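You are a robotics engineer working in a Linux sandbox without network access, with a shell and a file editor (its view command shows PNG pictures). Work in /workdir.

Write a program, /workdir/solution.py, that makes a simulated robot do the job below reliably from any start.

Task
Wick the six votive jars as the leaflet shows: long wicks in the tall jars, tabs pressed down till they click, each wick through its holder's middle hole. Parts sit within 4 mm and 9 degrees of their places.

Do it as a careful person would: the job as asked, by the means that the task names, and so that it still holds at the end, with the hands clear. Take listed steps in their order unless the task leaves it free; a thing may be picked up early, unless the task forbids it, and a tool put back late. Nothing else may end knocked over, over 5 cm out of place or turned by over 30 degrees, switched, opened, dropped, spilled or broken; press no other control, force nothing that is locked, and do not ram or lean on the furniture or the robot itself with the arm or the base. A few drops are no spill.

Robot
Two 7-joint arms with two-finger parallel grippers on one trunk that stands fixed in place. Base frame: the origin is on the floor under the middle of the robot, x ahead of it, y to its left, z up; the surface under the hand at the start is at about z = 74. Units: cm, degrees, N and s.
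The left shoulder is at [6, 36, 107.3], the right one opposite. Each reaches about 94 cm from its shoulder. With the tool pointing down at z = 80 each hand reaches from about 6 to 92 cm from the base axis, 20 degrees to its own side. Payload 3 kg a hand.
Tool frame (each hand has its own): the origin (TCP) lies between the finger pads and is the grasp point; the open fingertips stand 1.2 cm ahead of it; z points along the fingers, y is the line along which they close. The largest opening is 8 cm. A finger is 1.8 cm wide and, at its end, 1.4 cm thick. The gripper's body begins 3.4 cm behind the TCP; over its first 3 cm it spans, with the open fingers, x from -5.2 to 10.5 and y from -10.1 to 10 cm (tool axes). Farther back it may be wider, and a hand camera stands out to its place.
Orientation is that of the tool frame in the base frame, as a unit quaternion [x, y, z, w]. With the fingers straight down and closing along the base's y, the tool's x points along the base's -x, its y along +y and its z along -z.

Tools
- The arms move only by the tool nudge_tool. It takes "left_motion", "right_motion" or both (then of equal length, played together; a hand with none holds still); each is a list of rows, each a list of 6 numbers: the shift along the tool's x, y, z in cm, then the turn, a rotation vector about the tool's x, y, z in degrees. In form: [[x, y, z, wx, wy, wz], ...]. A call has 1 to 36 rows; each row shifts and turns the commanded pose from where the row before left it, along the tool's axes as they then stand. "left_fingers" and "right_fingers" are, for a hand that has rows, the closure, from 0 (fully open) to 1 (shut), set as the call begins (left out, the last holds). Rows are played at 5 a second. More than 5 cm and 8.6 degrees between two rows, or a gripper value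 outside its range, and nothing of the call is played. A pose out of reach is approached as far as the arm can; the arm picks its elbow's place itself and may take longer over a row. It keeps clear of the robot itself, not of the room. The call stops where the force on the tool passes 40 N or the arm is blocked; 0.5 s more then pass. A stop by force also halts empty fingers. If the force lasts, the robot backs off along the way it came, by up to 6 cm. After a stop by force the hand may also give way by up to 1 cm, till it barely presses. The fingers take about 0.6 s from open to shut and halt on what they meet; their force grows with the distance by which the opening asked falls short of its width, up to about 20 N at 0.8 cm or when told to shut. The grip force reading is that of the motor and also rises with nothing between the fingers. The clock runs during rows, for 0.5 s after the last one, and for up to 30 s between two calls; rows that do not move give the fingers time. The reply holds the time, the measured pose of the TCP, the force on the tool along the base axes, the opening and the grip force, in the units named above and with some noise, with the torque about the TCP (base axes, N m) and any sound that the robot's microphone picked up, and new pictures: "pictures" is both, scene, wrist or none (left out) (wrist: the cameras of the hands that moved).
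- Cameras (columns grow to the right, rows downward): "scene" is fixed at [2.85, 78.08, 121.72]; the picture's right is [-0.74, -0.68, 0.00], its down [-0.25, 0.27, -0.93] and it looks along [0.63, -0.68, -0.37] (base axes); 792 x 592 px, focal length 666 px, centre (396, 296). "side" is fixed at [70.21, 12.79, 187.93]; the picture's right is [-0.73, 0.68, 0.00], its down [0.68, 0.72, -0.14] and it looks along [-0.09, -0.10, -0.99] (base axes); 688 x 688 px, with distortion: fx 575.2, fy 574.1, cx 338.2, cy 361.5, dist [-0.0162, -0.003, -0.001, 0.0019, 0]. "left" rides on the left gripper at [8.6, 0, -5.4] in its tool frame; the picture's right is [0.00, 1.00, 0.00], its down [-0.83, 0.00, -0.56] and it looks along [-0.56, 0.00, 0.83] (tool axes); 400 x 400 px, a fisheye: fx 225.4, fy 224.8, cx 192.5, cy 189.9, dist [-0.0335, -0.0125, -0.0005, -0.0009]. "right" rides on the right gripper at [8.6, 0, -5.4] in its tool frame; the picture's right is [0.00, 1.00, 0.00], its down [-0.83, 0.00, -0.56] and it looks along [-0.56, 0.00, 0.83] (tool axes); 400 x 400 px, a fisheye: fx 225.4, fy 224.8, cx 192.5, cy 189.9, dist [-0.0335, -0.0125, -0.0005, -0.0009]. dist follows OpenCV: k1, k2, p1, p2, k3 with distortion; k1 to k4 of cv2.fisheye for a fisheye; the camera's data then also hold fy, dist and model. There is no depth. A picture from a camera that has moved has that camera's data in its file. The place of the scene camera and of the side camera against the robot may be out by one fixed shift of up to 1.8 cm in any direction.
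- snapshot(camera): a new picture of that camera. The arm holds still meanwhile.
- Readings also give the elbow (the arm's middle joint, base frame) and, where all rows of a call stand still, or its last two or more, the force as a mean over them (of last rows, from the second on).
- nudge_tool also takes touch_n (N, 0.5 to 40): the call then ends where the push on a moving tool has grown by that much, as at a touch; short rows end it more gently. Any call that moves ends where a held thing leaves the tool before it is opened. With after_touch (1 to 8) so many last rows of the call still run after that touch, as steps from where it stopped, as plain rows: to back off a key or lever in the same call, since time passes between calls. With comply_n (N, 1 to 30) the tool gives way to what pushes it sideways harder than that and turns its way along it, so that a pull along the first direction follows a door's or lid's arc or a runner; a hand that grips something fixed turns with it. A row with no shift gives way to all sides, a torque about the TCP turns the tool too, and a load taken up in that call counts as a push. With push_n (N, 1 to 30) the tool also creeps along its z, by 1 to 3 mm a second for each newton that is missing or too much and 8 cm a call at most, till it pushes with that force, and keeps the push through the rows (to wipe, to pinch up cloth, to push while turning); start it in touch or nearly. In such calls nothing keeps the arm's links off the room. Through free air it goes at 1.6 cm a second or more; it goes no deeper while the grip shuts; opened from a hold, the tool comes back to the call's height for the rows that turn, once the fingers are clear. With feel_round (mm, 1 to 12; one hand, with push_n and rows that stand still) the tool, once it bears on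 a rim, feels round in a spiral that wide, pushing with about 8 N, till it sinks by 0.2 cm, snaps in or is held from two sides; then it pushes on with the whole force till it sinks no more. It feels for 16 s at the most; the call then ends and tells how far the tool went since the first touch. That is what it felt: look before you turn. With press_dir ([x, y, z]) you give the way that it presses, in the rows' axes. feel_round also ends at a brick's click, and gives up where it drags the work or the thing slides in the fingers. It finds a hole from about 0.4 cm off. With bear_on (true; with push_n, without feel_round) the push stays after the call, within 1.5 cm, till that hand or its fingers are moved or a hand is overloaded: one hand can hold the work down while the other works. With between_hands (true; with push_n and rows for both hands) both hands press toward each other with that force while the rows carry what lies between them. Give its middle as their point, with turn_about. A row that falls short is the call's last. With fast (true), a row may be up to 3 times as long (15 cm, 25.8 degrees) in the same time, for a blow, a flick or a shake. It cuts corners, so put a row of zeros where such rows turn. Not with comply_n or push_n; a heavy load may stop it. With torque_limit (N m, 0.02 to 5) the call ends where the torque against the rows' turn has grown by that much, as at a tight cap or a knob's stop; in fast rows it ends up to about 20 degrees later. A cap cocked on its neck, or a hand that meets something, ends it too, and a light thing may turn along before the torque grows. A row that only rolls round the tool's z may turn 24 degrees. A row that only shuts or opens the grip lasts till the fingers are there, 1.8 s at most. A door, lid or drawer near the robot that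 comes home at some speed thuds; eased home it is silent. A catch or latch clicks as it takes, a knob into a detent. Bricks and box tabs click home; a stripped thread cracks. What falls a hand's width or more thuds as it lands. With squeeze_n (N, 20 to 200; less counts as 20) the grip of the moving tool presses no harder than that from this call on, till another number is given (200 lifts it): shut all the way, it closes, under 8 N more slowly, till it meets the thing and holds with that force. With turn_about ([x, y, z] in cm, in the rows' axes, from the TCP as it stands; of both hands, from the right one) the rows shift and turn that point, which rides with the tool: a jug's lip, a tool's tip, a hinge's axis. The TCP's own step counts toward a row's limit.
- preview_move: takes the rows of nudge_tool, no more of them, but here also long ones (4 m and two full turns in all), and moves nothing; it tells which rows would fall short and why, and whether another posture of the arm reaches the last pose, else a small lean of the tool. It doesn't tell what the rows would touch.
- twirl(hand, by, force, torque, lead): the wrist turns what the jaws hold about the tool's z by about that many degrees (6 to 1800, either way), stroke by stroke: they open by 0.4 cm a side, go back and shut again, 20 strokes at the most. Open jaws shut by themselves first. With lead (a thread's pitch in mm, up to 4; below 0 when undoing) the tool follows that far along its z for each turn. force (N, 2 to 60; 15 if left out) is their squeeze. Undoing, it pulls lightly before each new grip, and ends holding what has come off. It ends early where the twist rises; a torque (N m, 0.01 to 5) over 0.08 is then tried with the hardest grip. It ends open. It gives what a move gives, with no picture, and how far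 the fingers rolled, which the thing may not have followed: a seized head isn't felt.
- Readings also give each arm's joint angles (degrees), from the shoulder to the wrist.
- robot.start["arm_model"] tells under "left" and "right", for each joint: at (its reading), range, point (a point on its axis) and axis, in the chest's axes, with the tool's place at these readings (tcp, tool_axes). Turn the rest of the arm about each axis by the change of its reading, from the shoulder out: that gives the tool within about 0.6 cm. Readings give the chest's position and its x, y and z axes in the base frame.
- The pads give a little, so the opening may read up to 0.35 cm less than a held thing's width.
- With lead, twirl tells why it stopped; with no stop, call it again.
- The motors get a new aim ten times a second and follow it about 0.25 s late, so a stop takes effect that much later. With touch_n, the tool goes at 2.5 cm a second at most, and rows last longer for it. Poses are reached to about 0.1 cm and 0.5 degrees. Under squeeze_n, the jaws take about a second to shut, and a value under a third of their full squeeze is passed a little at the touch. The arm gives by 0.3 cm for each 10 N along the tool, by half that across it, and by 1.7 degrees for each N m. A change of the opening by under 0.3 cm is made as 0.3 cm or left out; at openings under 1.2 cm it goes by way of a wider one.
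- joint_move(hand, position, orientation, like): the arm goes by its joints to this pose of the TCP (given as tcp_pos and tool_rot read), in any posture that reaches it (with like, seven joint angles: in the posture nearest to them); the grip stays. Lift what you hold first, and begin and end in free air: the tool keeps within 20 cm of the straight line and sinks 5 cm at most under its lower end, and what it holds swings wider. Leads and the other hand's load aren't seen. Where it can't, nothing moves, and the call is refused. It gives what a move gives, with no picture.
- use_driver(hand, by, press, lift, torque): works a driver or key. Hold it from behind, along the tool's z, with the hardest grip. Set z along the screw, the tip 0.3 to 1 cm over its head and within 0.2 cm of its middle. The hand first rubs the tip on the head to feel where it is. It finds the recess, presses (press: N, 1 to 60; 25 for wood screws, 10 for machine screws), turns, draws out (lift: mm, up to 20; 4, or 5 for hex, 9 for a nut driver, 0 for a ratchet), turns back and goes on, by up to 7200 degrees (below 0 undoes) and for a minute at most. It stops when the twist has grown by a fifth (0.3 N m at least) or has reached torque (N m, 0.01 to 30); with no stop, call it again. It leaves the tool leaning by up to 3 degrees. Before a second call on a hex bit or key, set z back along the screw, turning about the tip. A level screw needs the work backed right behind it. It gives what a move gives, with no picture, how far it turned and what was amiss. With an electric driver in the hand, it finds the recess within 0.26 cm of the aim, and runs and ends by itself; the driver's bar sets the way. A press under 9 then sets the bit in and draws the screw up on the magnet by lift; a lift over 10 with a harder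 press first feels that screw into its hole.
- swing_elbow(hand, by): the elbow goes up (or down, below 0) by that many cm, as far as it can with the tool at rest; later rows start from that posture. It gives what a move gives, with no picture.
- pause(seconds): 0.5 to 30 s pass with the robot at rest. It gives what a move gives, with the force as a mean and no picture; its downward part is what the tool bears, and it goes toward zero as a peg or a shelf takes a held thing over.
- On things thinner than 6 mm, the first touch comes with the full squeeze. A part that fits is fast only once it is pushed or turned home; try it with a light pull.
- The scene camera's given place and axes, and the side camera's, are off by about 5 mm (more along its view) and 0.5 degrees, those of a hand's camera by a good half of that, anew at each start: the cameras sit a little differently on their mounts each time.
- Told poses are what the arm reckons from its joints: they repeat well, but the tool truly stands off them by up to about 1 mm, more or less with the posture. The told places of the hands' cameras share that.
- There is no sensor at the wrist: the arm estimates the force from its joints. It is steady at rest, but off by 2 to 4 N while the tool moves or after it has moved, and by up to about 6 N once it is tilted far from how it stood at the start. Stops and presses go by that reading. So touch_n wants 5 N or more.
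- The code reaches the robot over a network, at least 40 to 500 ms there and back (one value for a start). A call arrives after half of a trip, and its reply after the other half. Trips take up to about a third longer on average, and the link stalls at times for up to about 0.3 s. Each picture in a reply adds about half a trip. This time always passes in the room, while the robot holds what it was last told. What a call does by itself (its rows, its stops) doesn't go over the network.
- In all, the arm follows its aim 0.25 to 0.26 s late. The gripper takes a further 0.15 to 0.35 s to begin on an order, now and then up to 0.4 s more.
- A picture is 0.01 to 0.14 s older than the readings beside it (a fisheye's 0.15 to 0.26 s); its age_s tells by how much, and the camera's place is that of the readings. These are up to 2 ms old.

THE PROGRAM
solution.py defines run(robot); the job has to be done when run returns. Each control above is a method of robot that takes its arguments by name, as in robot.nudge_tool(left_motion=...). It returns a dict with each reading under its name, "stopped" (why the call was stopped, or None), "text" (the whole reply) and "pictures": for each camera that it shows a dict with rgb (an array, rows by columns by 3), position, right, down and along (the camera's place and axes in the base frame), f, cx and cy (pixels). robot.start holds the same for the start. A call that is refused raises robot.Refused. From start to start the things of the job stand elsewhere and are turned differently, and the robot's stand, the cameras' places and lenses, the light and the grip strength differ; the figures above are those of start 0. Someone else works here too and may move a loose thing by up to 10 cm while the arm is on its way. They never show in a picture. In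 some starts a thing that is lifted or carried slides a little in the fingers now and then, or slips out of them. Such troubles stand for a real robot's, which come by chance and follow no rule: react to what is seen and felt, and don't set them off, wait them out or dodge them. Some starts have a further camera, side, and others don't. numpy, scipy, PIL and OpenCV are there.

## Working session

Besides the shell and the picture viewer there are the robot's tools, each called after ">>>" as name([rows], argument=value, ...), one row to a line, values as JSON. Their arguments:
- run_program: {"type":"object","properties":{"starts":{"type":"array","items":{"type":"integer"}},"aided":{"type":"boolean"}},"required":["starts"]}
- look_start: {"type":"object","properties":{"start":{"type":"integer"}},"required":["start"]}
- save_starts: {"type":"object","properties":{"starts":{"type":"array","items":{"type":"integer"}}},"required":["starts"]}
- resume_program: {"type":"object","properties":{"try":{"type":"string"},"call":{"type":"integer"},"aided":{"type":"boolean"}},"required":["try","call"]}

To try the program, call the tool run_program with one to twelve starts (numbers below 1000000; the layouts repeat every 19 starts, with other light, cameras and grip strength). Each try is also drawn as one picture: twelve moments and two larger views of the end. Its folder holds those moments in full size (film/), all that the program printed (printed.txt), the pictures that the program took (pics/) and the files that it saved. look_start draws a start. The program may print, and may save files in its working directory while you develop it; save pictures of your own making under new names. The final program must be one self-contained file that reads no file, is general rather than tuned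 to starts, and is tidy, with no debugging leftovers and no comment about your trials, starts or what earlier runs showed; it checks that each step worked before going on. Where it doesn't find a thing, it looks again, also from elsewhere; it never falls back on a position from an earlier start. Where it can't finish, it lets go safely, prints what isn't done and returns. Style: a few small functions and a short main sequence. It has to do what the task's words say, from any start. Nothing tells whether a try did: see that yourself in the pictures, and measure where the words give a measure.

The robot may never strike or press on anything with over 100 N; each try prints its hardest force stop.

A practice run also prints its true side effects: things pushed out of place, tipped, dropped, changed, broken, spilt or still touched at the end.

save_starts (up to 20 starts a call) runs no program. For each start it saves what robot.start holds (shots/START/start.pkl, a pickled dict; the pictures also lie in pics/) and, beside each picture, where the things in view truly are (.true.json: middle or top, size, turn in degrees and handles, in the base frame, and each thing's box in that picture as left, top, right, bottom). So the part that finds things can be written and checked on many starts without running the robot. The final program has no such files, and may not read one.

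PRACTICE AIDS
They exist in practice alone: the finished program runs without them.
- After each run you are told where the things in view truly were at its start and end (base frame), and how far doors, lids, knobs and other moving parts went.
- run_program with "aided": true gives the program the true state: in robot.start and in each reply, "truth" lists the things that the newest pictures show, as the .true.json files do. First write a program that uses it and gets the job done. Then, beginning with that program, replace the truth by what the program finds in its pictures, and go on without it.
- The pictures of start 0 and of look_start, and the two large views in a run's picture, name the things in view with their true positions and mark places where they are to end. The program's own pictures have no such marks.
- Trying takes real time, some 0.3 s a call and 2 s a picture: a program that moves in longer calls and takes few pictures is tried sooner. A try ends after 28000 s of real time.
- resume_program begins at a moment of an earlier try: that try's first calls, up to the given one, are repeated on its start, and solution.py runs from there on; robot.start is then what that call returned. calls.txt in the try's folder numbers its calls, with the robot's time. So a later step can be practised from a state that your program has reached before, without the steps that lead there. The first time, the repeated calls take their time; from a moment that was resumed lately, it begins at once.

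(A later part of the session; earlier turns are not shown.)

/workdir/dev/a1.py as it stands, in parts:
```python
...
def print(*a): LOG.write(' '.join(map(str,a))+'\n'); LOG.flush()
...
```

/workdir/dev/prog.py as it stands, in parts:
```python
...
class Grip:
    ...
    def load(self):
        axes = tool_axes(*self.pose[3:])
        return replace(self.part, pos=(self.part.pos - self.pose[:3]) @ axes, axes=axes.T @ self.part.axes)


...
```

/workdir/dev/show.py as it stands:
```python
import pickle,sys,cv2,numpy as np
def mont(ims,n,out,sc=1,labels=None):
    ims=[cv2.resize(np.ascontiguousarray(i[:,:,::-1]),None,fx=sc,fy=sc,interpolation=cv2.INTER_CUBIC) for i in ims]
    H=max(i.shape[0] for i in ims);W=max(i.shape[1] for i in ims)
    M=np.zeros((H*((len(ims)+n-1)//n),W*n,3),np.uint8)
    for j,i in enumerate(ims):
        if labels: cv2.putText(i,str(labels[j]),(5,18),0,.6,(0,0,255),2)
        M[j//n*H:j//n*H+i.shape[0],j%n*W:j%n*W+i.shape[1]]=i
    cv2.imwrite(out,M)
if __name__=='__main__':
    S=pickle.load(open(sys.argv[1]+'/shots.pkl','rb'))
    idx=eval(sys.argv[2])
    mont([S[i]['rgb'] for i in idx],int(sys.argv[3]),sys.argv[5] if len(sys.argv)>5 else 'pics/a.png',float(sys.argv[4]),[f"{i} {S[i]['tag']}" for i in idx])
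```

```bash
cd /workdir && cat dev/p3.py
```

```text
# ---------------------------------------------------------------- looking round

SURVEY = [[(70, 18), (72, 52), (55, 60), (48, 30), (70, -20), (55, -20)],
          [(62, -35), (48, -5), (82, 45), (78, 68), (60, 75), (42, 60), (58, 40)]]


def find_jars(views, scene):
    """The upright jars on the table, at most three of a kind, each as the view that shows it best has it."""
    places = FIELD[scene.top]
    places = places[scene.distance(places + (TABLE + 1) * UP, scene.fixed["table"]) > 2]
    jars = []
    for view, kind in product(views, ("tall jar", "short jar")):
        pos = places[apart(places, view.eye) < 38] + (TABLE + LENGTH[kind]) * UP
        found = scores([view], kind, pos, np.broadcast_to(np.eye(3), (len(pos), 3, 3)), 2)
        jars += [fit([view], Thing(kind, pos[index], np.eye(3)), (0.3, 0.3, 0))
                 for index in peaks(pos, found, 5, 0.12)[:4]]
    kept = []
    for jar in sorted(jars, key=lambda jar: -jar.score):
        if sum(other.kind == jar.kind for other in kept) < 3 and all(apart(jar.pos, other.pos) > 5 for other in kept):
            kept.append(jar)
    return [jar for jar in kept if jar.score > 0.3]


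def map_table(scene, views):
    """Finds the board, the strip, the rack, the leaflet and the jars; tells whether all are there."""
    seen = materials(views, BOARD_TOP)
    board = find_slab(views, "board", seen["wood"], ~seen["wood"])
    strip = board and find_slab(views, "strip", seen["wood"] & ~covered(board, 1), seen["table"])
    rack = find_slab(views, "rack", 0.5 * seen["grey"] + seen["dark"], seen["table"])
    if not (board and strip and rack):
        return False
    scene.fixed.update(board=board, strip=strip, rack=rack, leaflet=find_leaflet(views))
    scene.top = materials(views, TABLE)["top"]
    scene.loose = find_jars(views, scene)
    return len(scene.loose) == 6


def survey(arms, scene):
    views = []
    for places in SURVEY:
        for x, y in places:
            arm = arms[0] if y > 0 else arms[1]
            arm.travel([x, y, 104, 0, -20], 8)
            views.append(arm.look())
        if map_table(scene, views):
            break
    if "board" not in scene.fixed:
        raise Unfinished("the board, the wick strip and the holder rack weren't all found")
    strip, rack = scene.fixed["strip"], scene.fixed["rack"]
    scene.loose += [holder_in_slot(rack, slot) for slot in RACK_SLOTS]
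    scene.loose += [Thing("long wick", at_height(hole, STRIP_FLOOR + LENGTH["long wick"]), np.eye(3))
                    for hole in strip.point(STRIP_HOLES)]


def calibrate_camera(arm, rack):
    """Looks at the holders from all round, near and far; gives the views."""
    slot = min(rack.point(RACK_SLOTS[1:5]), key=lambda slot: apart(slot, arm.shoulder))
    views = []
    for turns in ((-90, 0, 90), (45, -45)):
        views += arm.look_at(slot, turns, 0, 16) + arm.look_at(slot, turns[-1:], -25, 26)
        if calibrate(views, rack):
            return views
    raise Unfinished(f"the {arm.name} hand's camera doesn't see the holders clearly")


def take_stock(arms, scene):
    """Sets the hand cameras right, and with them measures the rack, the wicks and the board closely."""
    left, right = arms
    views = calibrate_camera(right, scene.fixed["rack"])
    scene.fixed["rack"] = rack = fit(views, scene.fixed["rack"], (0.3, 0.3, 0), (0, 0, 1))
    views = right.look_at(scene.fixed["strip"].pos + 4 * UP, (-40, 40), 0, 24)
    scene.fixed["strip"] = strip = fit(views, scene.fixed["strip"], (0.3, 0.3, 0), (0, 0, 1))
    scene.loose = ([part for part in scene.loose if family(part.kind) == "jar"] + find_wicks(views, strip)
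                   + [holder_in_slot(rack, slot) for slot in RACK_SLOTS])
    calibrate_camera(left, rack)
    views = left.look_at(scene.fixed["board"].pos, (-45, 45), -25, 25)
    scene.fixed["board"] = board = fit(views, scene.fixed["board"], (0.3, 0.3, 0), (0, 0, 1))
    scene.stations = stations_of(board)


def resting_ways(kind):
    """Sets of axes for the ways in which a part may rest on a flat surface."""
    if kind == "holder":
        return [turned(np.arange(0, 180, 12.0), 0), turned(np.arange(0, 180, 12.0), 180)]
    return [np.eye(3)[None], turned(np.arange(0, 360, 12.0), 90 if family(kind) == "jar" else 86)]


def sweep(views, scene, kind, perches):
    """The resting poses for a part that all the views, or any one of them, suggest most strongly."""
    guesses = []
    for attitudes in resting_ways(kind):
        pos = np.vstack([perches + resting(kind, np.zeros(3), axes, 0).pos for axes in attitudes])
        axes = np.repeat(attitudes, len(perches), axis=0)
        each = [scores([view], kind, pos, axes, 2) for view in views]
        for found in (np.mean(each, axis=0), *each):
            ranked = (Thing(kind, pos[index], axes[index]) for index in np.argsort(-found)[:400])
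            fresh = (guess for guess in ranked if not any(alike(guess, other) for other in guesses))
            for guess in islice(filter(scene.is_free, fresh), 4):
                guesses.append(guess)
    return guesses


def alike(part, other):
    return np.linalg.norm(middle(part) - middle(other)) < 1.2 and np.abs(part.axes - other.axes).max() < 0.3


def locate(views, part):
    """A part's pose in all respects; it rests flat unless the views clearly show otherwise."""
    centre = (middle(part) - part.pos) @ part.axes
    flat = fit(views, part, (0.3, 0.3, 0), (0, 0, 0 if is_round(part) and part.lean < 5 else 4), pivot=centre)
    free = fit(views, flat, (0.3, 0.3, 0.4), (5, 5, 0 if is_round(part) else 2), part.axes, centre, (2,) * 5 + (1,) * 6)
    return free if free.score > flat.score + 0.05 else flat


def turned_over(part):
    flipped = replace(part, axes=part.axes * [1, -1, -1])
    return flipped.shifted(middle(part) - middle(flipped))


def likeliest(views, scene, guesses):
    parts = [part for part in (locate(views, guess) for guess in guesses) if scene.is_free(part)]
    return [parts[index] for index in peaks([*map(middle, parts)], np.array([part.score for part in parts]), 2, 0)]


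def examine(arm, guess):
    """Looks closely at what may be a lost part; gives its pose, or None if it isn't one."""
    views = arm.look_at(middle(guess), (90, 0, -90), -10, 20)
    guesses = [guess] if is_round(guess) and guess.lean < 45 else [guess, turned_over(guess)]
    parts = likeliest(views, arm.scene, guesses) if views else []
    return parts[0] if parts and parts[0].score > CLEARLY[family(guess.kind)] else None


def nearest_arm(arms, target):
    return min(arms, key=lambda arm: arm.viewpoint(target, heading(target - arm.shoulder), -20, 28)[0] + arm.parked)


def search(arms, scene, kind, last_seen):
    """Looks for a part where it was last seen, and then over the whole table."""
    places = FIELD[10::45, 10::45][scene.top[10::45, 10::45]]
    for place in [last_seen, *sorted(places, key=lambda place: apart(place, last_seen))]:
        target = at_height(place, BOARD_TOP)
        arm = nearest_arm(arms, target)
        arm.travel(raised(arm.aim, max(90 - arm.aim[2], 0)))
        views = arm.look_at(target, (0,), -30, 28) + arm.look_at(target, (-60, 60), 0, 28)
        guesses = sweep(views, scene, kind, scene.perches(target, 17, 1)) if views else []
        for guess in likeliest(views, scene, guesses)[:2]:
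            part = guess.score > 0.7 * CLEARLY[family(kind)] and examine(arm, guess)
            if part:
                scene.loose.append(part)
                return True
    return False


# ---------------------------------------------------------------- handling

def pick(grip):
    """Takes a part after a last look at it."""
    arm, scene = grip.arm, grip.arm.scene
    arm.travel(raised(grip.pose, 5), grip.gap)
    part = confirm([arm.look()], grip.part)
    if not part:
        scene.lose(grip.part)
        raise Setback(f"a {grip.part.kind} isn't where it was")
    scene.swap(grip.part, part)
    if apart(part.pos, grip.part.pos) > 1:
        raise Setback(f"a {part.kind} has moved")
    pose = pose_for(grip.load, part, arm.aim[3] + wrap(part.yaw - grip.part.yaw))
    arm.settle(raised(pose, 2.5))
    if arm.lower(pose[2], 7) < 0.4:
        arm.set_gap(0)
        if 0.6 * grip.width - 0.03 < arm.gap < grip.width + 0.35:
            scene.loose.remove(part)
            off_middle = arm.into_tool(part).point(grip.spot)[1]
            arm.load, arm.grip = arm.into_tool(part).shifted(-off_middle * EY), replace(grip, width=arm.gap)
            return
        arm.set_gap(grip.gap)
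    scene.lose(part)
    raise Setback(f"the fingers didn't get hold of a {part.kind}")


def check_load(arm, view):
    """Measures the held part in the fingers, where it may have slid."""
    held = arm.held()
    if family(held.kind) == "wick":
        tab = Thing("tab", held.point([0, 0, -LENGTH[held.kind]]), held.axes)
        seen = fit([view], tab, (0.1, 0.4, 0), frame=view.axes.T)
        if seen.score > CLEARLY["tab"] and np.linalg.norm(seen.pos - tab.pos) > 0.2:
            arm.load = arm.into_tool(held.shifted(seen.pos - tab.pos))
    else:
        same = fit([view], held, (0.03, 0.03, 0.03), blurs=(1, 1))
        slid = fit([view], held, (0.3, 0.05, 0.3), (0, 3, 0), frame=arm.axes, pivot=arm.grip.spot)
        if slid.score > max(same.score + 0.12, CLEARLY[family(held.kind)]):
            arm.load = arm.into_tool(slid)


def release(arm, part):
    """Lets go, rises clear and tells where the part is seen then."""
    arm.load = None
    arm.set_gap(arm.grip.width + HANDLING[family(part.kind)].release)
    arm.scene.loose.append(part)
    arm.travel(raised(arm.aim, 5))
    arm.scene.loose.remove(part)
    return confirm([arm.look()], part)


def set_down(arm, goal, yaw):
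    """Puts the held part on a free spot of the table."""
    arm.travel(raised(pose_for(arm.load, goal, yaw), 2))
    check_load(arm, arm.look())
    pose = pose_for(arm.load, goal, arm.aim[3])
    arm.settle(raised(pose, 1))
    arm.lower(pose[2], 5, 0.5, 0.3)
    seen = release(arm, goal)
    (arm.scene.loose if seen else arm.scene.missing).append(seen or goal)


def put_aside(arm):
    """Sets down a part that couldn't be fitted."""
    grip = replace(arm.grip, part=arm.held(), pose=arm.aim)
    for rest in upright_rests(arm.scene, grip.part):
        for _, _, pose in transfers([grip], rest)[:2]:
            if arm.reaches(pose):
                return set_down(arm, rest, pose[3])
    raise Unfinished(f"there is no room to put down a {grip.part.kind}")


def seat_jar(arm, station, yaw):
    goal = station.goal("jar", arm.scene.fixed["board"])
    arm.travel(raised(pose_for(arm.load, goal, yaw), 3))
    check_load(arm, arm.look())
    pose = pose_for(arm.load, goal, arm.aim[3])
    arm.settle(raised(pose, 1.9))
    if arm.lower(pose[2], 6, 0.6) > 0.6:
        arm.push_down(8, feel_round=6)
    jar = release(arm, goal)
    if not jar or apart(jar.pos, goal.pos) > 0.45:
        arm.scene.missing.append(goal)
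        raise Setback("a jar isn't seated in its pocket")
    station.parts["jar"] = jar


def press_wick(arm, station, yaw):
    board = arm.scene.fixed["board"]
    arm.travel(raised(pose_for(arm.load, station.goal("wick", board), yaw), LENGTH[station.kinds["jar"]] + 1))
    view = arm.look()
    check_load(arm, view)
    station.parts["jar"] = confirm([view], station.parts["jar"], 0.1) or station.parts["jar"]
    goal = station.goal("wick", board)
    pose, arm.heard = pose_for(arm.load, goal, arm.aim[3]), ""
    for offset in (0, 0.4, -0.4, 0.8, -0.8):
        arm.settle(moved(pose, offset * level(pose[3]) + 1.2 * UP))
        arm.lower(pose[2], 10, 1, 0.3)
        if "snap" not in arm.heard:
            arm.push_down(22)
        if "snap" in arm.heard:
            station.parts["wick"] = release(arm, goal) or goal
            return
        arm.move(raised(arm.aim, 1))
    raise Setback("a wick's tab didn't click")


def thread_holder(arm, station, yaw):
    board = arm.scene.fixed["board"]
    for offset in (0, 0.25, -0.25):
        views = []
        for side in (3.5, -3.5):
            arm.travel(moved(pose_for(arm.load, station.goal("holder", board), yaw), 5 * UP + side * level(yaw + 90)))
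            views.append(arm.look())
        check_load(arm, views[-1])
        station.parts["wick"] = confirm(views, station.parts["wick"], 0.1) or station.parts["wick"]
        goal = station.goal("holder", board)
        pose = moved(pose_for(arm.load, goal, arm.aim[3]), offset * level(yaw))
        arm.settle(raised(pose, 3.6))
        if arm.lower(pose[2], 5, 0.5, 0.4) < 0.6:
            holder = release(arm, goal)
            if holder and in_place(holder, station, board):
                station.parts["holder"] = holder
                return
            arm.scene.missing.append(goal)
            break
    raise Setback("a holder didn't go over its wick")


def in_place(holder, station, board):
    return apart(holder.pos, station.parts["jar"].pos) < 0.4 and abs(wrap(holder.yaw - board.yaw - 90, 180)) < 7


FITTING = {"jar": seat_jar, "wick": press_wick, "holder": thread_holder}


# ---------------------------------------------------------------- the job

def upright_rests(scene, part):
    yaws = (0,) if is_round(part) else (0, 45, 90, 135)
    return [resting(part.kind, spot, turned(yaw), TABLE) for spot in scene.free_spots() for yaw in yaws]


def halfway_goals(scene, part):
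    """Poses on free spots from which a part may be easier to handle, the most useful kind first."""
    yield upright_rests(scene, part)


def next_move(arms, scene, goal):
    """(grip, tool pose, pose of the part) for taking the nearest part to its goal or, failing that, halfway."""
    parts = sorted((part for part in scene.loose if part.kind == goal.kind),
                   key=lambda part: apart(part.pos, goal.pos) + 100 * (part.lean < 15))
    choices = []
    for part in parts:
        choices.append([grip for arm in arms for grip in grips(arm, part)])
        direct = first_in_reach(transfers([grip for grip in choices[-1] if grip.firm], goal))
        if direct:
            return *direct, goal
    for part, ways in zip(parts, choices):
        for rests in halfway_goals(scene, part):
            for rest in rests:
                move = first_in_reach(transfers(ways, rest))
                if move and (part.lean > 15 or leads_on(arms, part, rest, goal)):
                    return *move, rest
    raise Unfinished(f"no {goal.kind} can be taken")


def leads_on(arms, part, rest, goal):
    scene = arms[0].scene
    scene.swap(part, rest)
    options = transfers([grip for arm in arms for grip in grips(arm, rest) if grip.firm], goal)
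    scene.swap(rest, part)
    return bool(options)


def supply(arms, scene, station, step):
    """Fits one part, whatever setbacks there are on the way."""
    for _ in range(12):
        try:
            for arm in arms:
                if arm.load:
                    put_aside(arm)
            while scene.missing:
                lost = scene.missing.pop()
                search(arms, scene, lost.kind, middle(lost))
            goal = station.goal(step, scene.fixed["board"])
            grip, pose, rest = next_move(arms, scene, goal)
            pick(grip)
            yaw = pose[3]
            if rest is goal:
                return FITTING[step](grip.arm, station, yaw)
            set_down(grip.arm, rest, yaw)
        except Setback as setback:
            note(setback)
    raise Unfinished(f"a {station.kinds[step]} couldn't be fitted")


def note(setback):
    print("Setback:", setback)


def run(robot):
    scene = Scene()
    arms = left, right = Arm(robot, "left", scene), Arm(robot, "right", scene)
    left.other, right.other = right, left
    survey(arms, scene)
    take_stock(arms, scene)
    for before, step in ((None, "jar"), ("jar", "wick"), ("wick", "holder")):
        for station in scene.stations:
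            try:
                if before is None or before in station.parts:
                    supply(arms, scene, station, step)
            except Unfinished as trouble:
                print("Not done:", trouble)
    for arm in arms:
        arm.park()
```

```bash
cd /workdir && cat dev/harness.py; cat dev/data.py
```

```text
# ================= development harness (not part of the final program)
import pickle as _pk, sys as _sys, time as _time, traceback as _tb
np.set_printoptions(precision=2, suppress=True, linewidth=220)
_LOG = open("log.txt", "w"); _SH = []; _ST = {"truth": None, "clock": 0, "calls": 0, "t0": _time.time()}
def log(*a):
    _LOG.write(f"{_ST['clock']:6.1f} #{_ST['calls']} " + " ".join(map(str, a)) + "\n"); _LOG.flush()
def _name(kind):
    return {"tall jar": "tall", "short jar": "short votive", "long wick": "long", "short wick": "short wick", "holder": "holder", "board": "board"}.get(kind, "?")
def _true(part):
    T = [t for t in _ST["truth"] or [] if _name(part.kind) in t["name"]]
    return min(T, key=lambda t: np.linalg.norm(np.array(t["centre"]) - _mid(part))) if T else None
def _mid(p):
    return p.point([0, 0, -1.1]) if p.kind == "board" else middle(p)
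def D(p):
    if p is None: return "None"
    s = f"<{p.kind} {_mid(p)} y{p.yaw:.0f} l{p.lean:.0f} s{p.score:.2f}"
    t = _true(p)
    if t:
        s += f" | err {_mid(p) - t['centre']}"
        if not is_round(p): s += f" dy{wrap(p.yaw - t['yaw'], 180):.0f}"
        if t["tilt"] or p.lean > 1: s += f" tilt{t['tilt']}"
    return s + ">"
class _Proxy:
    def __init__(s, robot):
        s.r, s.start, s.Refused = robot, robot.start, robot.Refused
        _ST["truth"] = robot.start.get("truth")
    def __getattr__(s, name):
        f = getattr(s.r, name)
        def call(**k):
            _ST["calls"] += 1
            r = f(**k)
            if name == "preview_move":
                if "fall short" in r["text"]: log("   preview short")
                return r
            _ST["clock"] = r.get("clock", _ST["clock"]); _ST["reply"] = r
            if r.get("truth"):
                if _ST["truth"] and len(r["truth"]) != 16: log("   truth has", len(r["truth"]))
                _ST["truth"] = r["truth"]
            ex = [l for l in r["text"].split("\n") if not l.startswith(("left", "right", "chest", "clock", "stopped in row", "truth"))]
            if ex or (r["stopped"] and "as much as was asked" not in r["stopped"]): log("   !!", [e[:200] for e in ex], r["stopped"])
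            return r
        return call
def _wrap(owner, name, before=None, after=None):
    get = (lambda: globals()[name]) if owner is None else (lambda: getattr(owner, name))
    f = get()
    def g(*a, **k):
        if before: before(*a, **k)
        r = f(*a, **k)
        if after: after(r, *a, **k)
        return r
    if owner is None: globals()[name] = g
    else: setattr(owner, name, g)
    for key, v in list(FITTING.items()):
        if v is f: FITTING[key] = g
def _caller():
    return "/".join(f.name for f in _tb.extract_stack()[:-3] if f.name not in ("g", "run", "<module>", "supply", "<listcomp>", "call") and "solution" in f.filename)
def _shot(v, arm):
    d = dict(v.picture); d.update(tag=_caller(), cam=arm.name, mount=arm.mount.copy(), gap=arm.gap, call=_ST["calls"], aim=arm.aim.copy(),
                                  read={a: b for a, b in _ST["reply"].items() if a not in ("pictures", "text")})
    _SH.append(d); log("   shot", len(_SH) - 1, arm.name, arm.aim, d["tag"])
_wrap(Arm, "look", after=_shot)
_wrap(None, "confirm", after=lambda r, v, t, *a: log("   confirm", D(t), "->", D(r)))
_wrap(None, "calibrate", after=lambda r, v, rack: log("calibrate", r, len(v), v[0].mount[:3], np.degrees(v[0].mount[3:])))
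_wrap(None, "map_table", after=lambda r, sc, v: log("map", r, *("\n      " + D(t) for t in sc.things()[1:] if t.kind in LENGTH or t.kind == "board")))
_wrap(None, "take_stock", after=lambda r, arms, sc: log("stock", *("\n      " + D(t) for t in sc.things()[1:] if t.kind in LENGTH or t.kind in ("board", "holder"))))
_wrap(None, "pick", before=lambda g: log("PICK", g.arm.name, D(g.part), g.spot, g.pose, "gap", round(g.gap, 2), "cost", round(g.cost, 1)),
      after=lambda r, g: log("   got", round(g.arm.gap, 2), D(g.arm.held())))
_wrap(None, "check_load", before=lambda a, v: _ST.update(b=D(a.held())), after=lambda r, a, v: log("   load", _ST["b"], "->", D(a.held())))
_wrap(None, "search", before=lambda a, sc, k, p: log("SEARCH", k, p, [(t["centre"], t["yaw"], t["tilt"]) for t in _ST["truth"] or [] if _name(k) in t["name"]]),
      after=lambda r, a, sc, k, p: log("SEARCHED", r, D(sc.loose[-1]) if r else ""))
_wrap(None, "likeliest", after=lambda r, *a: log("   likeliest", *("\n        " + D(p) for p in r[:3])))
_wrap(None, "set_down", before=lambda a, g, y: log("SETDOWN", D(g), round(y)))
_wrap(Arm, "lower", after=lambda r, a, h, *x: log("   lower left", round(a.pos[2] - h, 2), np.array(a.reply[a.name + "_wrist_force"]), D(a.held()) if a.load else ""))
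_wrap(Arm, "push_down", after=lambda r, a, *x, **k: log("   pushed", x, k, a.pos, a.heard))
for _n in ("seat_jar", "press_wick", "thread_holder"):
    _wrap(None, _n, after=lambda r, a, st, *x, _n=_n: log("DONE", _n, D(list(st.parts.values())[-1])))
def note(s): log("SETBACK", s); print("Setback:", s)
def verdict():
    T = _ST["truth"]
    if not T: return
    b = [t for t in T if "board" in t["name"]][0]; B = Thing("board", np.array(b["centre"]), turned(b["yaw"])); bad = []
    P = B.point(POCKETS)
    for t in T:
        c = np.array(t["centre"]); off = apart(P, c).min(); n = t["name"]
        ok = "board" in n or (off < 0.4 and t["tilt"] < 4 and (
            abs(c[2] - 78.9) < .15 if "tall" in n else abs(c[2] - 77.7) < .15 if "short votive" in n else abs(c[2] - 80.5) < .06 if "long" in n
            else min(abs(c[2] - 82.5), abs(c[2] - 80.1)) < .15 and abs(wrap(t["yaw"] - b["yaw"] - 90, 180)) < 6))
        if not ok: bad.append((n, t["centre"], round(off, 2), t["yaw"], t["tilt"]))
    log("VERDICT", bad); print("VERDICT", len(bad), "bad; calls", _ST["calls"], "clock", round(_ST["clock"]))
_run = run
def run(robot):
    try:
        _run(_Proxy(robot))
    except BaseException:
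        log(_tb.format_exc()); raise
    finally:
        verdict(); log("real", round(_time.time() - _ST["t0"]), "cpu", round(_time.process_time()))
        _pk.dump(_SH, open("shots.pkl", "wb"))
import pickle,glob,sys,numpy as np,cv2
sys.path.insert(0,'/workdir/dev')
from show import mont
def load(run): return pickle.load(open(run+'/shots.pkl','rb'))
def tr(d,name): return [t for t in d['read']['truth'] if name in t['name']]
def gap(d): return d['read'][d['cam']+'_gripper_width']
RUNS=sorted(glob.glob('/workdir/runs/00[45]_*'))
def draw(view,pts,im=None,col=(255,0,0),sc=1):
    if im is None: im=cv2.resize(view.picture['rgb'],None,fx=sc,fy=sc,interpolation=cv2.INTER_CUBIC)
    for p in view.pixels(np.asarray(pts).reshape(-1,3)):
        if np.all(np.abs(p)<2000): cv2.circle(im,tuple(int(round(x)) for x in (p+.5)*sc-.5),1 if sc>2 else 0,col,-1)
    return im
```

```bash
cd /workdir && ls runs | tr '\n' ' ' | cut -c1-1500; echo; for s in 1 2 3 4 5 6 7 8 9 10 11 12; do echo "== $s"; grep -E "SETBACK|SEARCH|VERDICT|Error|real" runs/009_start$s/log.txt | cut -c1-230 | head -12; done
```

```text
002_start0 003_start0 004_start1 004_start3 004_start4 004_start5 005_start10 005_start11 005_start12 005_start2 005_start6 005_start7 005_start8 005_start9 006_start10 006_start5 007_start0 008_start0 009_start1 009_start10 009_start11 009_start12 009_start2 009_start3 009_start4 009_start5 009_start6 009_start7 009_start8 009_start9 

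== 1
 814.0 #396 VERDICT []
 814.0 #396 real 1023 cpu 37
== 2
 666.7 #361 VERDICT []
 666.7 #361 real 889 cpu 36
== 3
 470.6 #419 SETBACK a part slipped out of the fingers
 470.6 #419 SEARCH short wick [ 84.53 -23.02  81.47] []
 517.6 #434 SEARCHED True <short wick [ 83.94 -23.09  78.86] y0 l1 s0.61>
3555.0 #17925 VERDICT [('small wick holder', [60.0, -13.6, 76.5], np.float64(23.8), 11.0, 0), ('small wick holder', [60.8, -17.8, 76.5], np.float64(27.67), 11.0, 0), ('small wick holder', [61.5, -22.1, 76.5], np.float64(31.77), 11
3555.0 #17925 real 22687 cpu 259
== 4
 350.9 #185 SETBACK a long wick isn't where it was
 350.9 #185 SEARCH long wick [ 78.87 -19.73  79.75] [([65.5, -0.3, 80.5], 102.0, 0), ([68.8, 9.1, 80.5], 101.0, 0), ([78.8, -19.8, 79.7], 89.0, 0)]
 465.3 #220 SEARCHED True <long wick [ 78.84 -19.78  79.97] y-0 l0 s0.66 | err [0.04 0.02 0.27]>
 668.1 #355 SETBACK the arm was stopped on its way
 683.5 #358 VERDICT [('small wick holder', [38.9, -61.9, 105.1], np.float64(67.12), 179.0, 52), ('small wick holder', [64.8, -25.3, 76.5], np.float64(25.03), 18.0, 0), ('small wick holder', [66.1, -29.4, 76.5], np.float64(29.12), 
 683.5 #358 real 868 cpu 56
== 5
 644.0 #419 SETBACK the arm was stopped on its way
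 657.5 #422 VERDICT [('small wick holder', [38.0, -61.9, 104.9], np.float64(73.23), 0.0, 0)]
 657.5 #422 real 904 cpu 37
== 6
 203.6 #100 SETBACK the fingers didn't get hold of a short jar
 203.6 #100 SEARCH short jar [33.68 26.3  76.7 ] [([40.4, 46.8, 76.7], -60.0, 0), ([33.9, 26.3, 76.7], -107.0, 0), ([48.9, 57.5, 76.7], -138.0, 0)]
 254.0 #115 SEARCHED True <short jar [33.73 26.23 76.62] y0 l1 s0.73 | err [-0.17 -0.07 -0.08]>
 654.9 #381 VERDICT []
 654.9 #381 real 853 cpu 54
== 7
  50.1 #21 VERDICT [('tall votive jar', [44.4, 47.9, 77.9], np.float64(29.66), -49.0, 0), ('small wick holder', [47.9, -8.5, 76.5], np.float64(17.49), 26.0, 0), ('tall votive jar', [84.0, 36.8, 77.9], np.float64(26.49), -16.0, 0),
  50.1 #21 real 66 cpu 7
== 8
 171.6 #76 SETBACK a tall jar isn't where it was
 171.6 #76 SEARCH tall jar [73.03 61.65 77.9 ] [([60.4, 11.2, 78.9], -20.0, 0), ([60.7, 21.2, 78.9], 82.0, 0), ([73.1, 51.9, 77.9], -53.0, 0)]
 222.8 #91 SEARCHED True <tall jar [72.99 51.92 77.9 ] y0 l0 s0.74 | err [-0.11  0.02 -0.  ]>
 334.4 #145 SETBACK a jar isn't seated in its pocket
 334.4 #145 SEARCH short jar [50.54 21.56 77.7 ] [([49.9, 21.5, 77.7], 21.0, 0), ([49.7, 11.5, 77.7], 8.0, 0), ([40.3, 58.1, 76.7], 174.0, 0)]
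 386.3 #160 SEARCHED True <short jar [46.73  6.84 79.1 ] y-72 l90 s0.23 | err [-2.97 -4.66  1.4 ] tilt0>
 434.8 #179 SETBACK a jar isn't seated in its pocket
 434.8 #179 SEARCH short jar [50.54 21.56 77.7 ] [([51.1, 16.3, 77.7], 27.0, 0), ([51.3, 6.4, 77.7], 10.0, 0), ([50.0, 22.2, 78.9], 134.0, 0)]
 481.1 #194 SEARCHED True <short jar [49.92 22.24 78.9 ] y0 l0 s0.62 | err [-0.08  0.04  0.  ]>
 493.6 #201 SETBACK the fingers didn't get hold of a short jar
 493.6 #201 SEARCH short jar [49.94 22.26 78.9 ] [([51.1, 16.3, 77.7], 28.0, 0), ([51.3, 6.4, 77.7], 10.0, 0), ([50.0, 22.2, 78.9], 134.0, 0)]
 545.8 #216 SEARCHED True <short jar [49.9  22.25 78.9 ] y0 l0 s0.63 | err [-0.1   0.05  0.  ]>
== 9
 694.1 #470 VERDICT [('small wick holder', [58.5, -21.2, 76.5], np.float64(37.93), 27.0, 0)]
 694.1 #470 real 992 cpu 115
== 10
  45.5 #19 VERDICT [('tall votive jar', [72.9, 33.0, 77.9], np.float64(11.95), -152.0, 0), ('small wick holder', [62.2, -5.2, 76.5], np.float64(16.82), -20.0, 0), ('tall votive jar', [75.9, 58.4, 77.9], np.float64(37.52), -64.0, 0
  45.5 #19 real 58 cpu 7
== 11
3835.7 #11941 VERDICT [('small wick holder', [49.8, -23.2, 76.5], np.float64(33.45), -3.0, 0)]
3835.7 #11941 real 16457 cpu 169
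== 12
 768.7 #610 VERDICT [('small wick holder', [53.7, -9.3, 76.5], np.float64(29.45), -17.0, 0), ('small wick holder', [52.5, -13.4, 76.5], np.float64(33.56), -17.0, 0)]
 768.7 #610 real 1212 cpu 248
```

```bash
cd /workdir && ls shots | tr '\n' ' '; cat shots/0/pics/000_side.true.json | head -c 1500; echo; python - <<'E'
import json,glob
for s in range(19):
    T={}
    for f in glob.glob(f'/workdir/shots/{s}/pics/*.true.json'):
        d=json.load(open(f))
        L=d if isinstance(d,list) else d.get('things',d)
        for t in L:
            T[(t['name'],tuple(t['centre']))]=t
    b=[t for t in T.values() if 'board' in t['name']]
    h=[t['centre'][:2] for t in T.values() if 'holder' in t['name']]
    w=[t['centre'][:2] for t in T.values() if 'long' in t['name']]
    j=[t['centre'][:2] for t in T.values() if 'jar' in t['name'] and 'board' not in t['name']]
    import numpy as np
    print(s,'board',b[0]['centre'][:2],b[0]['yaw'],'hold',min(h,key=lambda p:p[1]),max(h,key=lambda p:p[1]),'wick',np.round(np.mean(w,0)),'jars',np.round(np.min(j,0)),np.round(np.max(j,0)))
E
```

```text
0 1 10 11 12 13 14 15 16 17 18 2 3 4 5 6 7 8 9 {"time_s": 0.0, "things": [{"name": "pouring board", "centre": [61.1, 7.4, 75.1], "size": [30.0, 20.0, 2.2], "yaw": 8.0, "tilt": 0, "foot_top_z": [74.0, 76.2], "box": [268, 304, 412, 488]}, {"name": "tall votive jar", "centre": [78.5, 30.0, 77.9], "size": [5.8, 5.8, 7.8], "yaw": 34.0, "tilt": 0, "foot_top_z": [74.0, 81.8], "box": [356, 527, 390, 567]}, {"name": "small wick holder", "centre": [55.7, -15.7, 76.5], "size": [8.9, 2.4, 0.9], "yaw": 22.0, "tilt": 0, "foot_top_z": [76.0, 76.9], "box": [281, 270, 311, 314]}, {"name": "tall votive jar", "centre": [81.9, 49.4, 77.9], "size": [5.8, 5.8, 7.8], "yaw": 106.0, "tilt": 0, "foot_top_z": [74.0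, 81.8], "box": [415, 616, 453, 664]}, {"name": "small wick holder", "centre": [57.3, -19.7, 76.5], "size": [8.9, 2.4, 0.9], "yaw": 22.0, "tilt": 0, "foot_top_z": [76.0, 76.9], "box": [262, 262, 291, 304]}, {"name": "tall votive jar", "centre": [61.6, 27.4, 77.9], "size": [5.8, 5.8, 7.8], "yaw": -28.0, "tilt": 0, "foot_top_z": [74.0, 81.8], "box": [423, 468, 448, 489]}, {"name": "small wick holder", "centre": [58.9, -23.7, 76.5], "size": [8.9, 2.4, 0.9], "yaw": 22.0, "tilt": 0, "foot_top_z": [76.0, 76.9], "box": [243, 253, 272, 296]}, {"name": "short votive jar", "centre": [68.2, 51.4, 76.7], "size": [5.8, 5.8, 5.4], "yaw": 51.0, "tilt": 0, "foot_top_z": [74.0, 79.4], "box": [474, 573, 512, 612]}, {"name": "small wick holder", "centre": [60.6, -27.6, 76.5], "size": [8.9, 2.4, 0.9], "yaw": 22.0, "tilt": 0, "foot_top_z": [76.0, 76.9], "box"
0 board [61.1, 7.4] 8.0 hold [63.8, -35.6] [55.7, -15.7] wick [ 77. -17.] jars [51. 27.] [82. 51.]
1 board [48.3, 23.7] 6.0 hold [43.3, -14.8] [34.7, 4.9] wick [61. -4.] jars [34. 44.] [61. 75.]
2 board [51.0, 23.4] -83.0 hold [43.6, -18.4] [40.5, 2.8] wick [60. -5.] jars [40. 47.] [67. 69.]
3 board [63.3, 19.9] 81.0 hold [61.5, -22.1] [57.6, -0.9] wick [81. -7.] jars [55. 42.] [87. 70.]
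4 board [64.1, 10.8] -109.0 hold [67.4, -33.5] [60.9, -13.0] wick [ 79. -16.] jars [55. 31.] [84. 53.]
5 board [53.9, 14.7] 167.0 hold [52.2, -32.2] [50.7, -10.8] wick [ 63. -12.] jars [44. 33.] [64. 66.]
6 board [51.3, 13.6] -98.0 hold [35.9, -28.1] [36.2, -6.6] wick [ 48. -11.] jars [34. 26.] [62. 67.]
7 board [58.7, 11.8] -12.0 hold [57.2, -27.9] [47.9, -8.5] wick [ 72. -13.] jars [43. 34.] [84. 61.]
8 board [55.7, 21.4] -92.0 hold [42.3, -19.5] [47.3, 1.4] wick [ 63. -11.] jars [39. 18.] [74. 62.]
9 board [57.8, 23.4] -163.0 hold [58.5, -21.2] [48.7, -2.0] wick [70.  0.] jars [43. 44.] [73. 76.]
10 board [61.9, 16.6] -3.0 hold [54.9, -25.5] [62.2, -5.2] wick [78. -8.] jars [52. 33.] [78. 70.]
11 board [58.9, 19.7] -94.0 hold [49.8, -23.2] [51.1, -1.8] wick [ 70. -11.] jars [47. 44.] [79. 68.]
12 board [62.9, 26.0] 5.0 hold [52.5, -13.4] [58.7, 7.2] wick [74.  2.] jars [52. 44.] [75. 78.]
13 board [68.7, 21.6] 6.0 hold [63.9, -22.2] [59.3, -1.2] wick [ 79. -10.] jars [53. 41.] [84. 71.]
14 board [56.6, 18.2] 179.0 hold [47.2, -17.9] [53.4, 2.6] wick [76. -2.] jars [46. 33.] [66. 72.]
15 board [69.4, 16.7] -91.0 hold [62.5, -32.2] [62.7, -10.7] wick [ 72. -10.] jars [57. 45.] [80. 69.]
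16 board [48.7, 18.2] -177.0 hold [39.6, -24.1] [43.0, -2.9] wick [ 64. -10.] jars [35. 40.] [65. 65.]
17 board [59.1, 17.4] -91.0 hold [49.1, -24.3] [48.9, -2.8] wick [ 62. -10.] jars [39. 28.] [82. 54.]
18 board [62.8, 26.5] -177.0 hold [61.8, -12.9] [60.7, 8.5] wick [75.  6.] jars [52. 51.] [87. 81.]
```

```bash
cd /workdir && for r in runs/004_* runs/005_* runs/006_*; do echo "== $r"; ls $r | tr '\n' ' '; echo; grep -ihE "slip|left the tool|lost|moved|drop|thud" $r/*.txt | cut -c1-200 | head -5; done 2>/dev/null | head -120
```

```text
== runs/004_start1
calls.txt film film.png pics printed.txt shots.pkl solution.py 
Refused: row 1 steps farther than a row can; nothing moved
== runs/004_start3
calls.txt film film.png pics printed.txt shots.pkl solution.py 
   MOVED tall [87.0, 59.8, 77.9] y-74.0 t0 -> [92.9, 59.5, 77.9] y-74.0 t0 87.1
Refused: row 1 steps farther than a row can; nothing moved
== runs/004_start4
calls.txt film film.png pics printed.txt shots.pkl solution.py 
   MOVED tall [72.2, 52.0, 77.9] y8.0 t0 -> [80.3, 51.2, 77.9] y7.0 t0 68.5
   !! 76.1 [] stopped in row 6 (left hand): the held thing left the tool; the commanded pose is now the measured one
   LOST [69.6, 56.5, 77.0] y54.0 t89
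    if L.width < 5 or np.linalg.norm(C(T(kind)[i]) - L.pos) > 6: print('   LOST', st(T(kind)[i])); L.move([*q[:2], 92, y2, tl], tag='lost'); continue
Refused: row 1 steps farther than a row can; nothing moved
== runs/004_start5
calls.txt film film.png pics printed.txt shots.pkl solution.py 
   MOVED tall [62.6, 32.7, 77.9] y93.0 t0 -> [67.3, 28.4, 77.9] y93.0 t0 53.2
== runs/005_start10
calls.txt film film.png log.txt pics printed.txt shots.pkl solution.py 
== runs/005_start11
calls.txt film film.png log.txt pics printed.txt shots.pkl solution.py 
   !! 154.5 ['heard: thud'] stopped in row 6 (left hand): the held thing left the tool; the commanded pose is now the measured one
   LOST [56.9, 69.7, 76.9] y-145.0 t90
== runs/005_start12
calls.txt film film.png log.txt pics printed.txt shots.pkl solution.py 
   MOVED short [51.7, 77.5, 76.7] y41.0 t0 -> [57.5, 77.4, 76.7] y43.0 t0 131.6
== runs/005_start2
calls.txt film film.png log.txt pics printed.txt shots.pkl solution.py 
== runs/005_start6
calls.txt film film.png log.txt pics printed.txt shots.pkl solution.py 
== runs/005_start7
calls.txt film film.png log.txt pics printed.txt shots.pkl solution.py 
   !! 282.7 ['heard: thud'] stopped in row 9 (right hand): the held thing left the tool; the commanded pose is now the measured one
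   LOST [60.0, 0.1, 75.6] y58.0 t15
   !! 333.5 [] stopped in row 4 (left hand): the held thing left the tool; the commanded pose is now the measured one
   LOST [46.9, -1.0, 76.1] y72.0 t169
== runs/005_start8
calls.txt film film.png log.txt pics printed.txt shots.pkl solution.py 
   MOVED tall [39.0, 18.5, 77.9] y-20.0 t0 -> [40.4, 12.5, 77.9] y-21.0 t0 52.3
   MOVED tall [40.4, 12.5, 77.9] y-21.0 t0 -> [40.6, 11.5, 77.9] y-21.0 t0 54.0
== runs/005_start9
calls.txt film film.png log.txt pics printed.txt shots.pkl solution.py 
== runs/006_start10
calls.txt film film.png log.txt pics printed.txt shots.pkl solution.py 
   !! 29.7 [] stopped in row 4 (left hand): the held thing left the tool; the commanded pose is now the measured one
   LOST [68.3, 63.4, 76.9] y-160.0 t90
   !! 63.1 [] stopped in row 4 (left hand): the held thing left the tool; the commanded pose is now the measured one
   LOST [53.0, 38.4, 76.7] y22.0 t0
   !! 106.8 [] stopped in row 4 (left hand): the held thing left the tool; the commanded pose is now the measured one
== runs/006_start5
calls.txt film film.png log.txt pics printed.txt shots.pkl solution.py 
   MOVED tall [62.6, 32.7, 77.9] y93.0 t0 -> [68.0, 38.7, 77.9] y94.0 t0 7.7
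```

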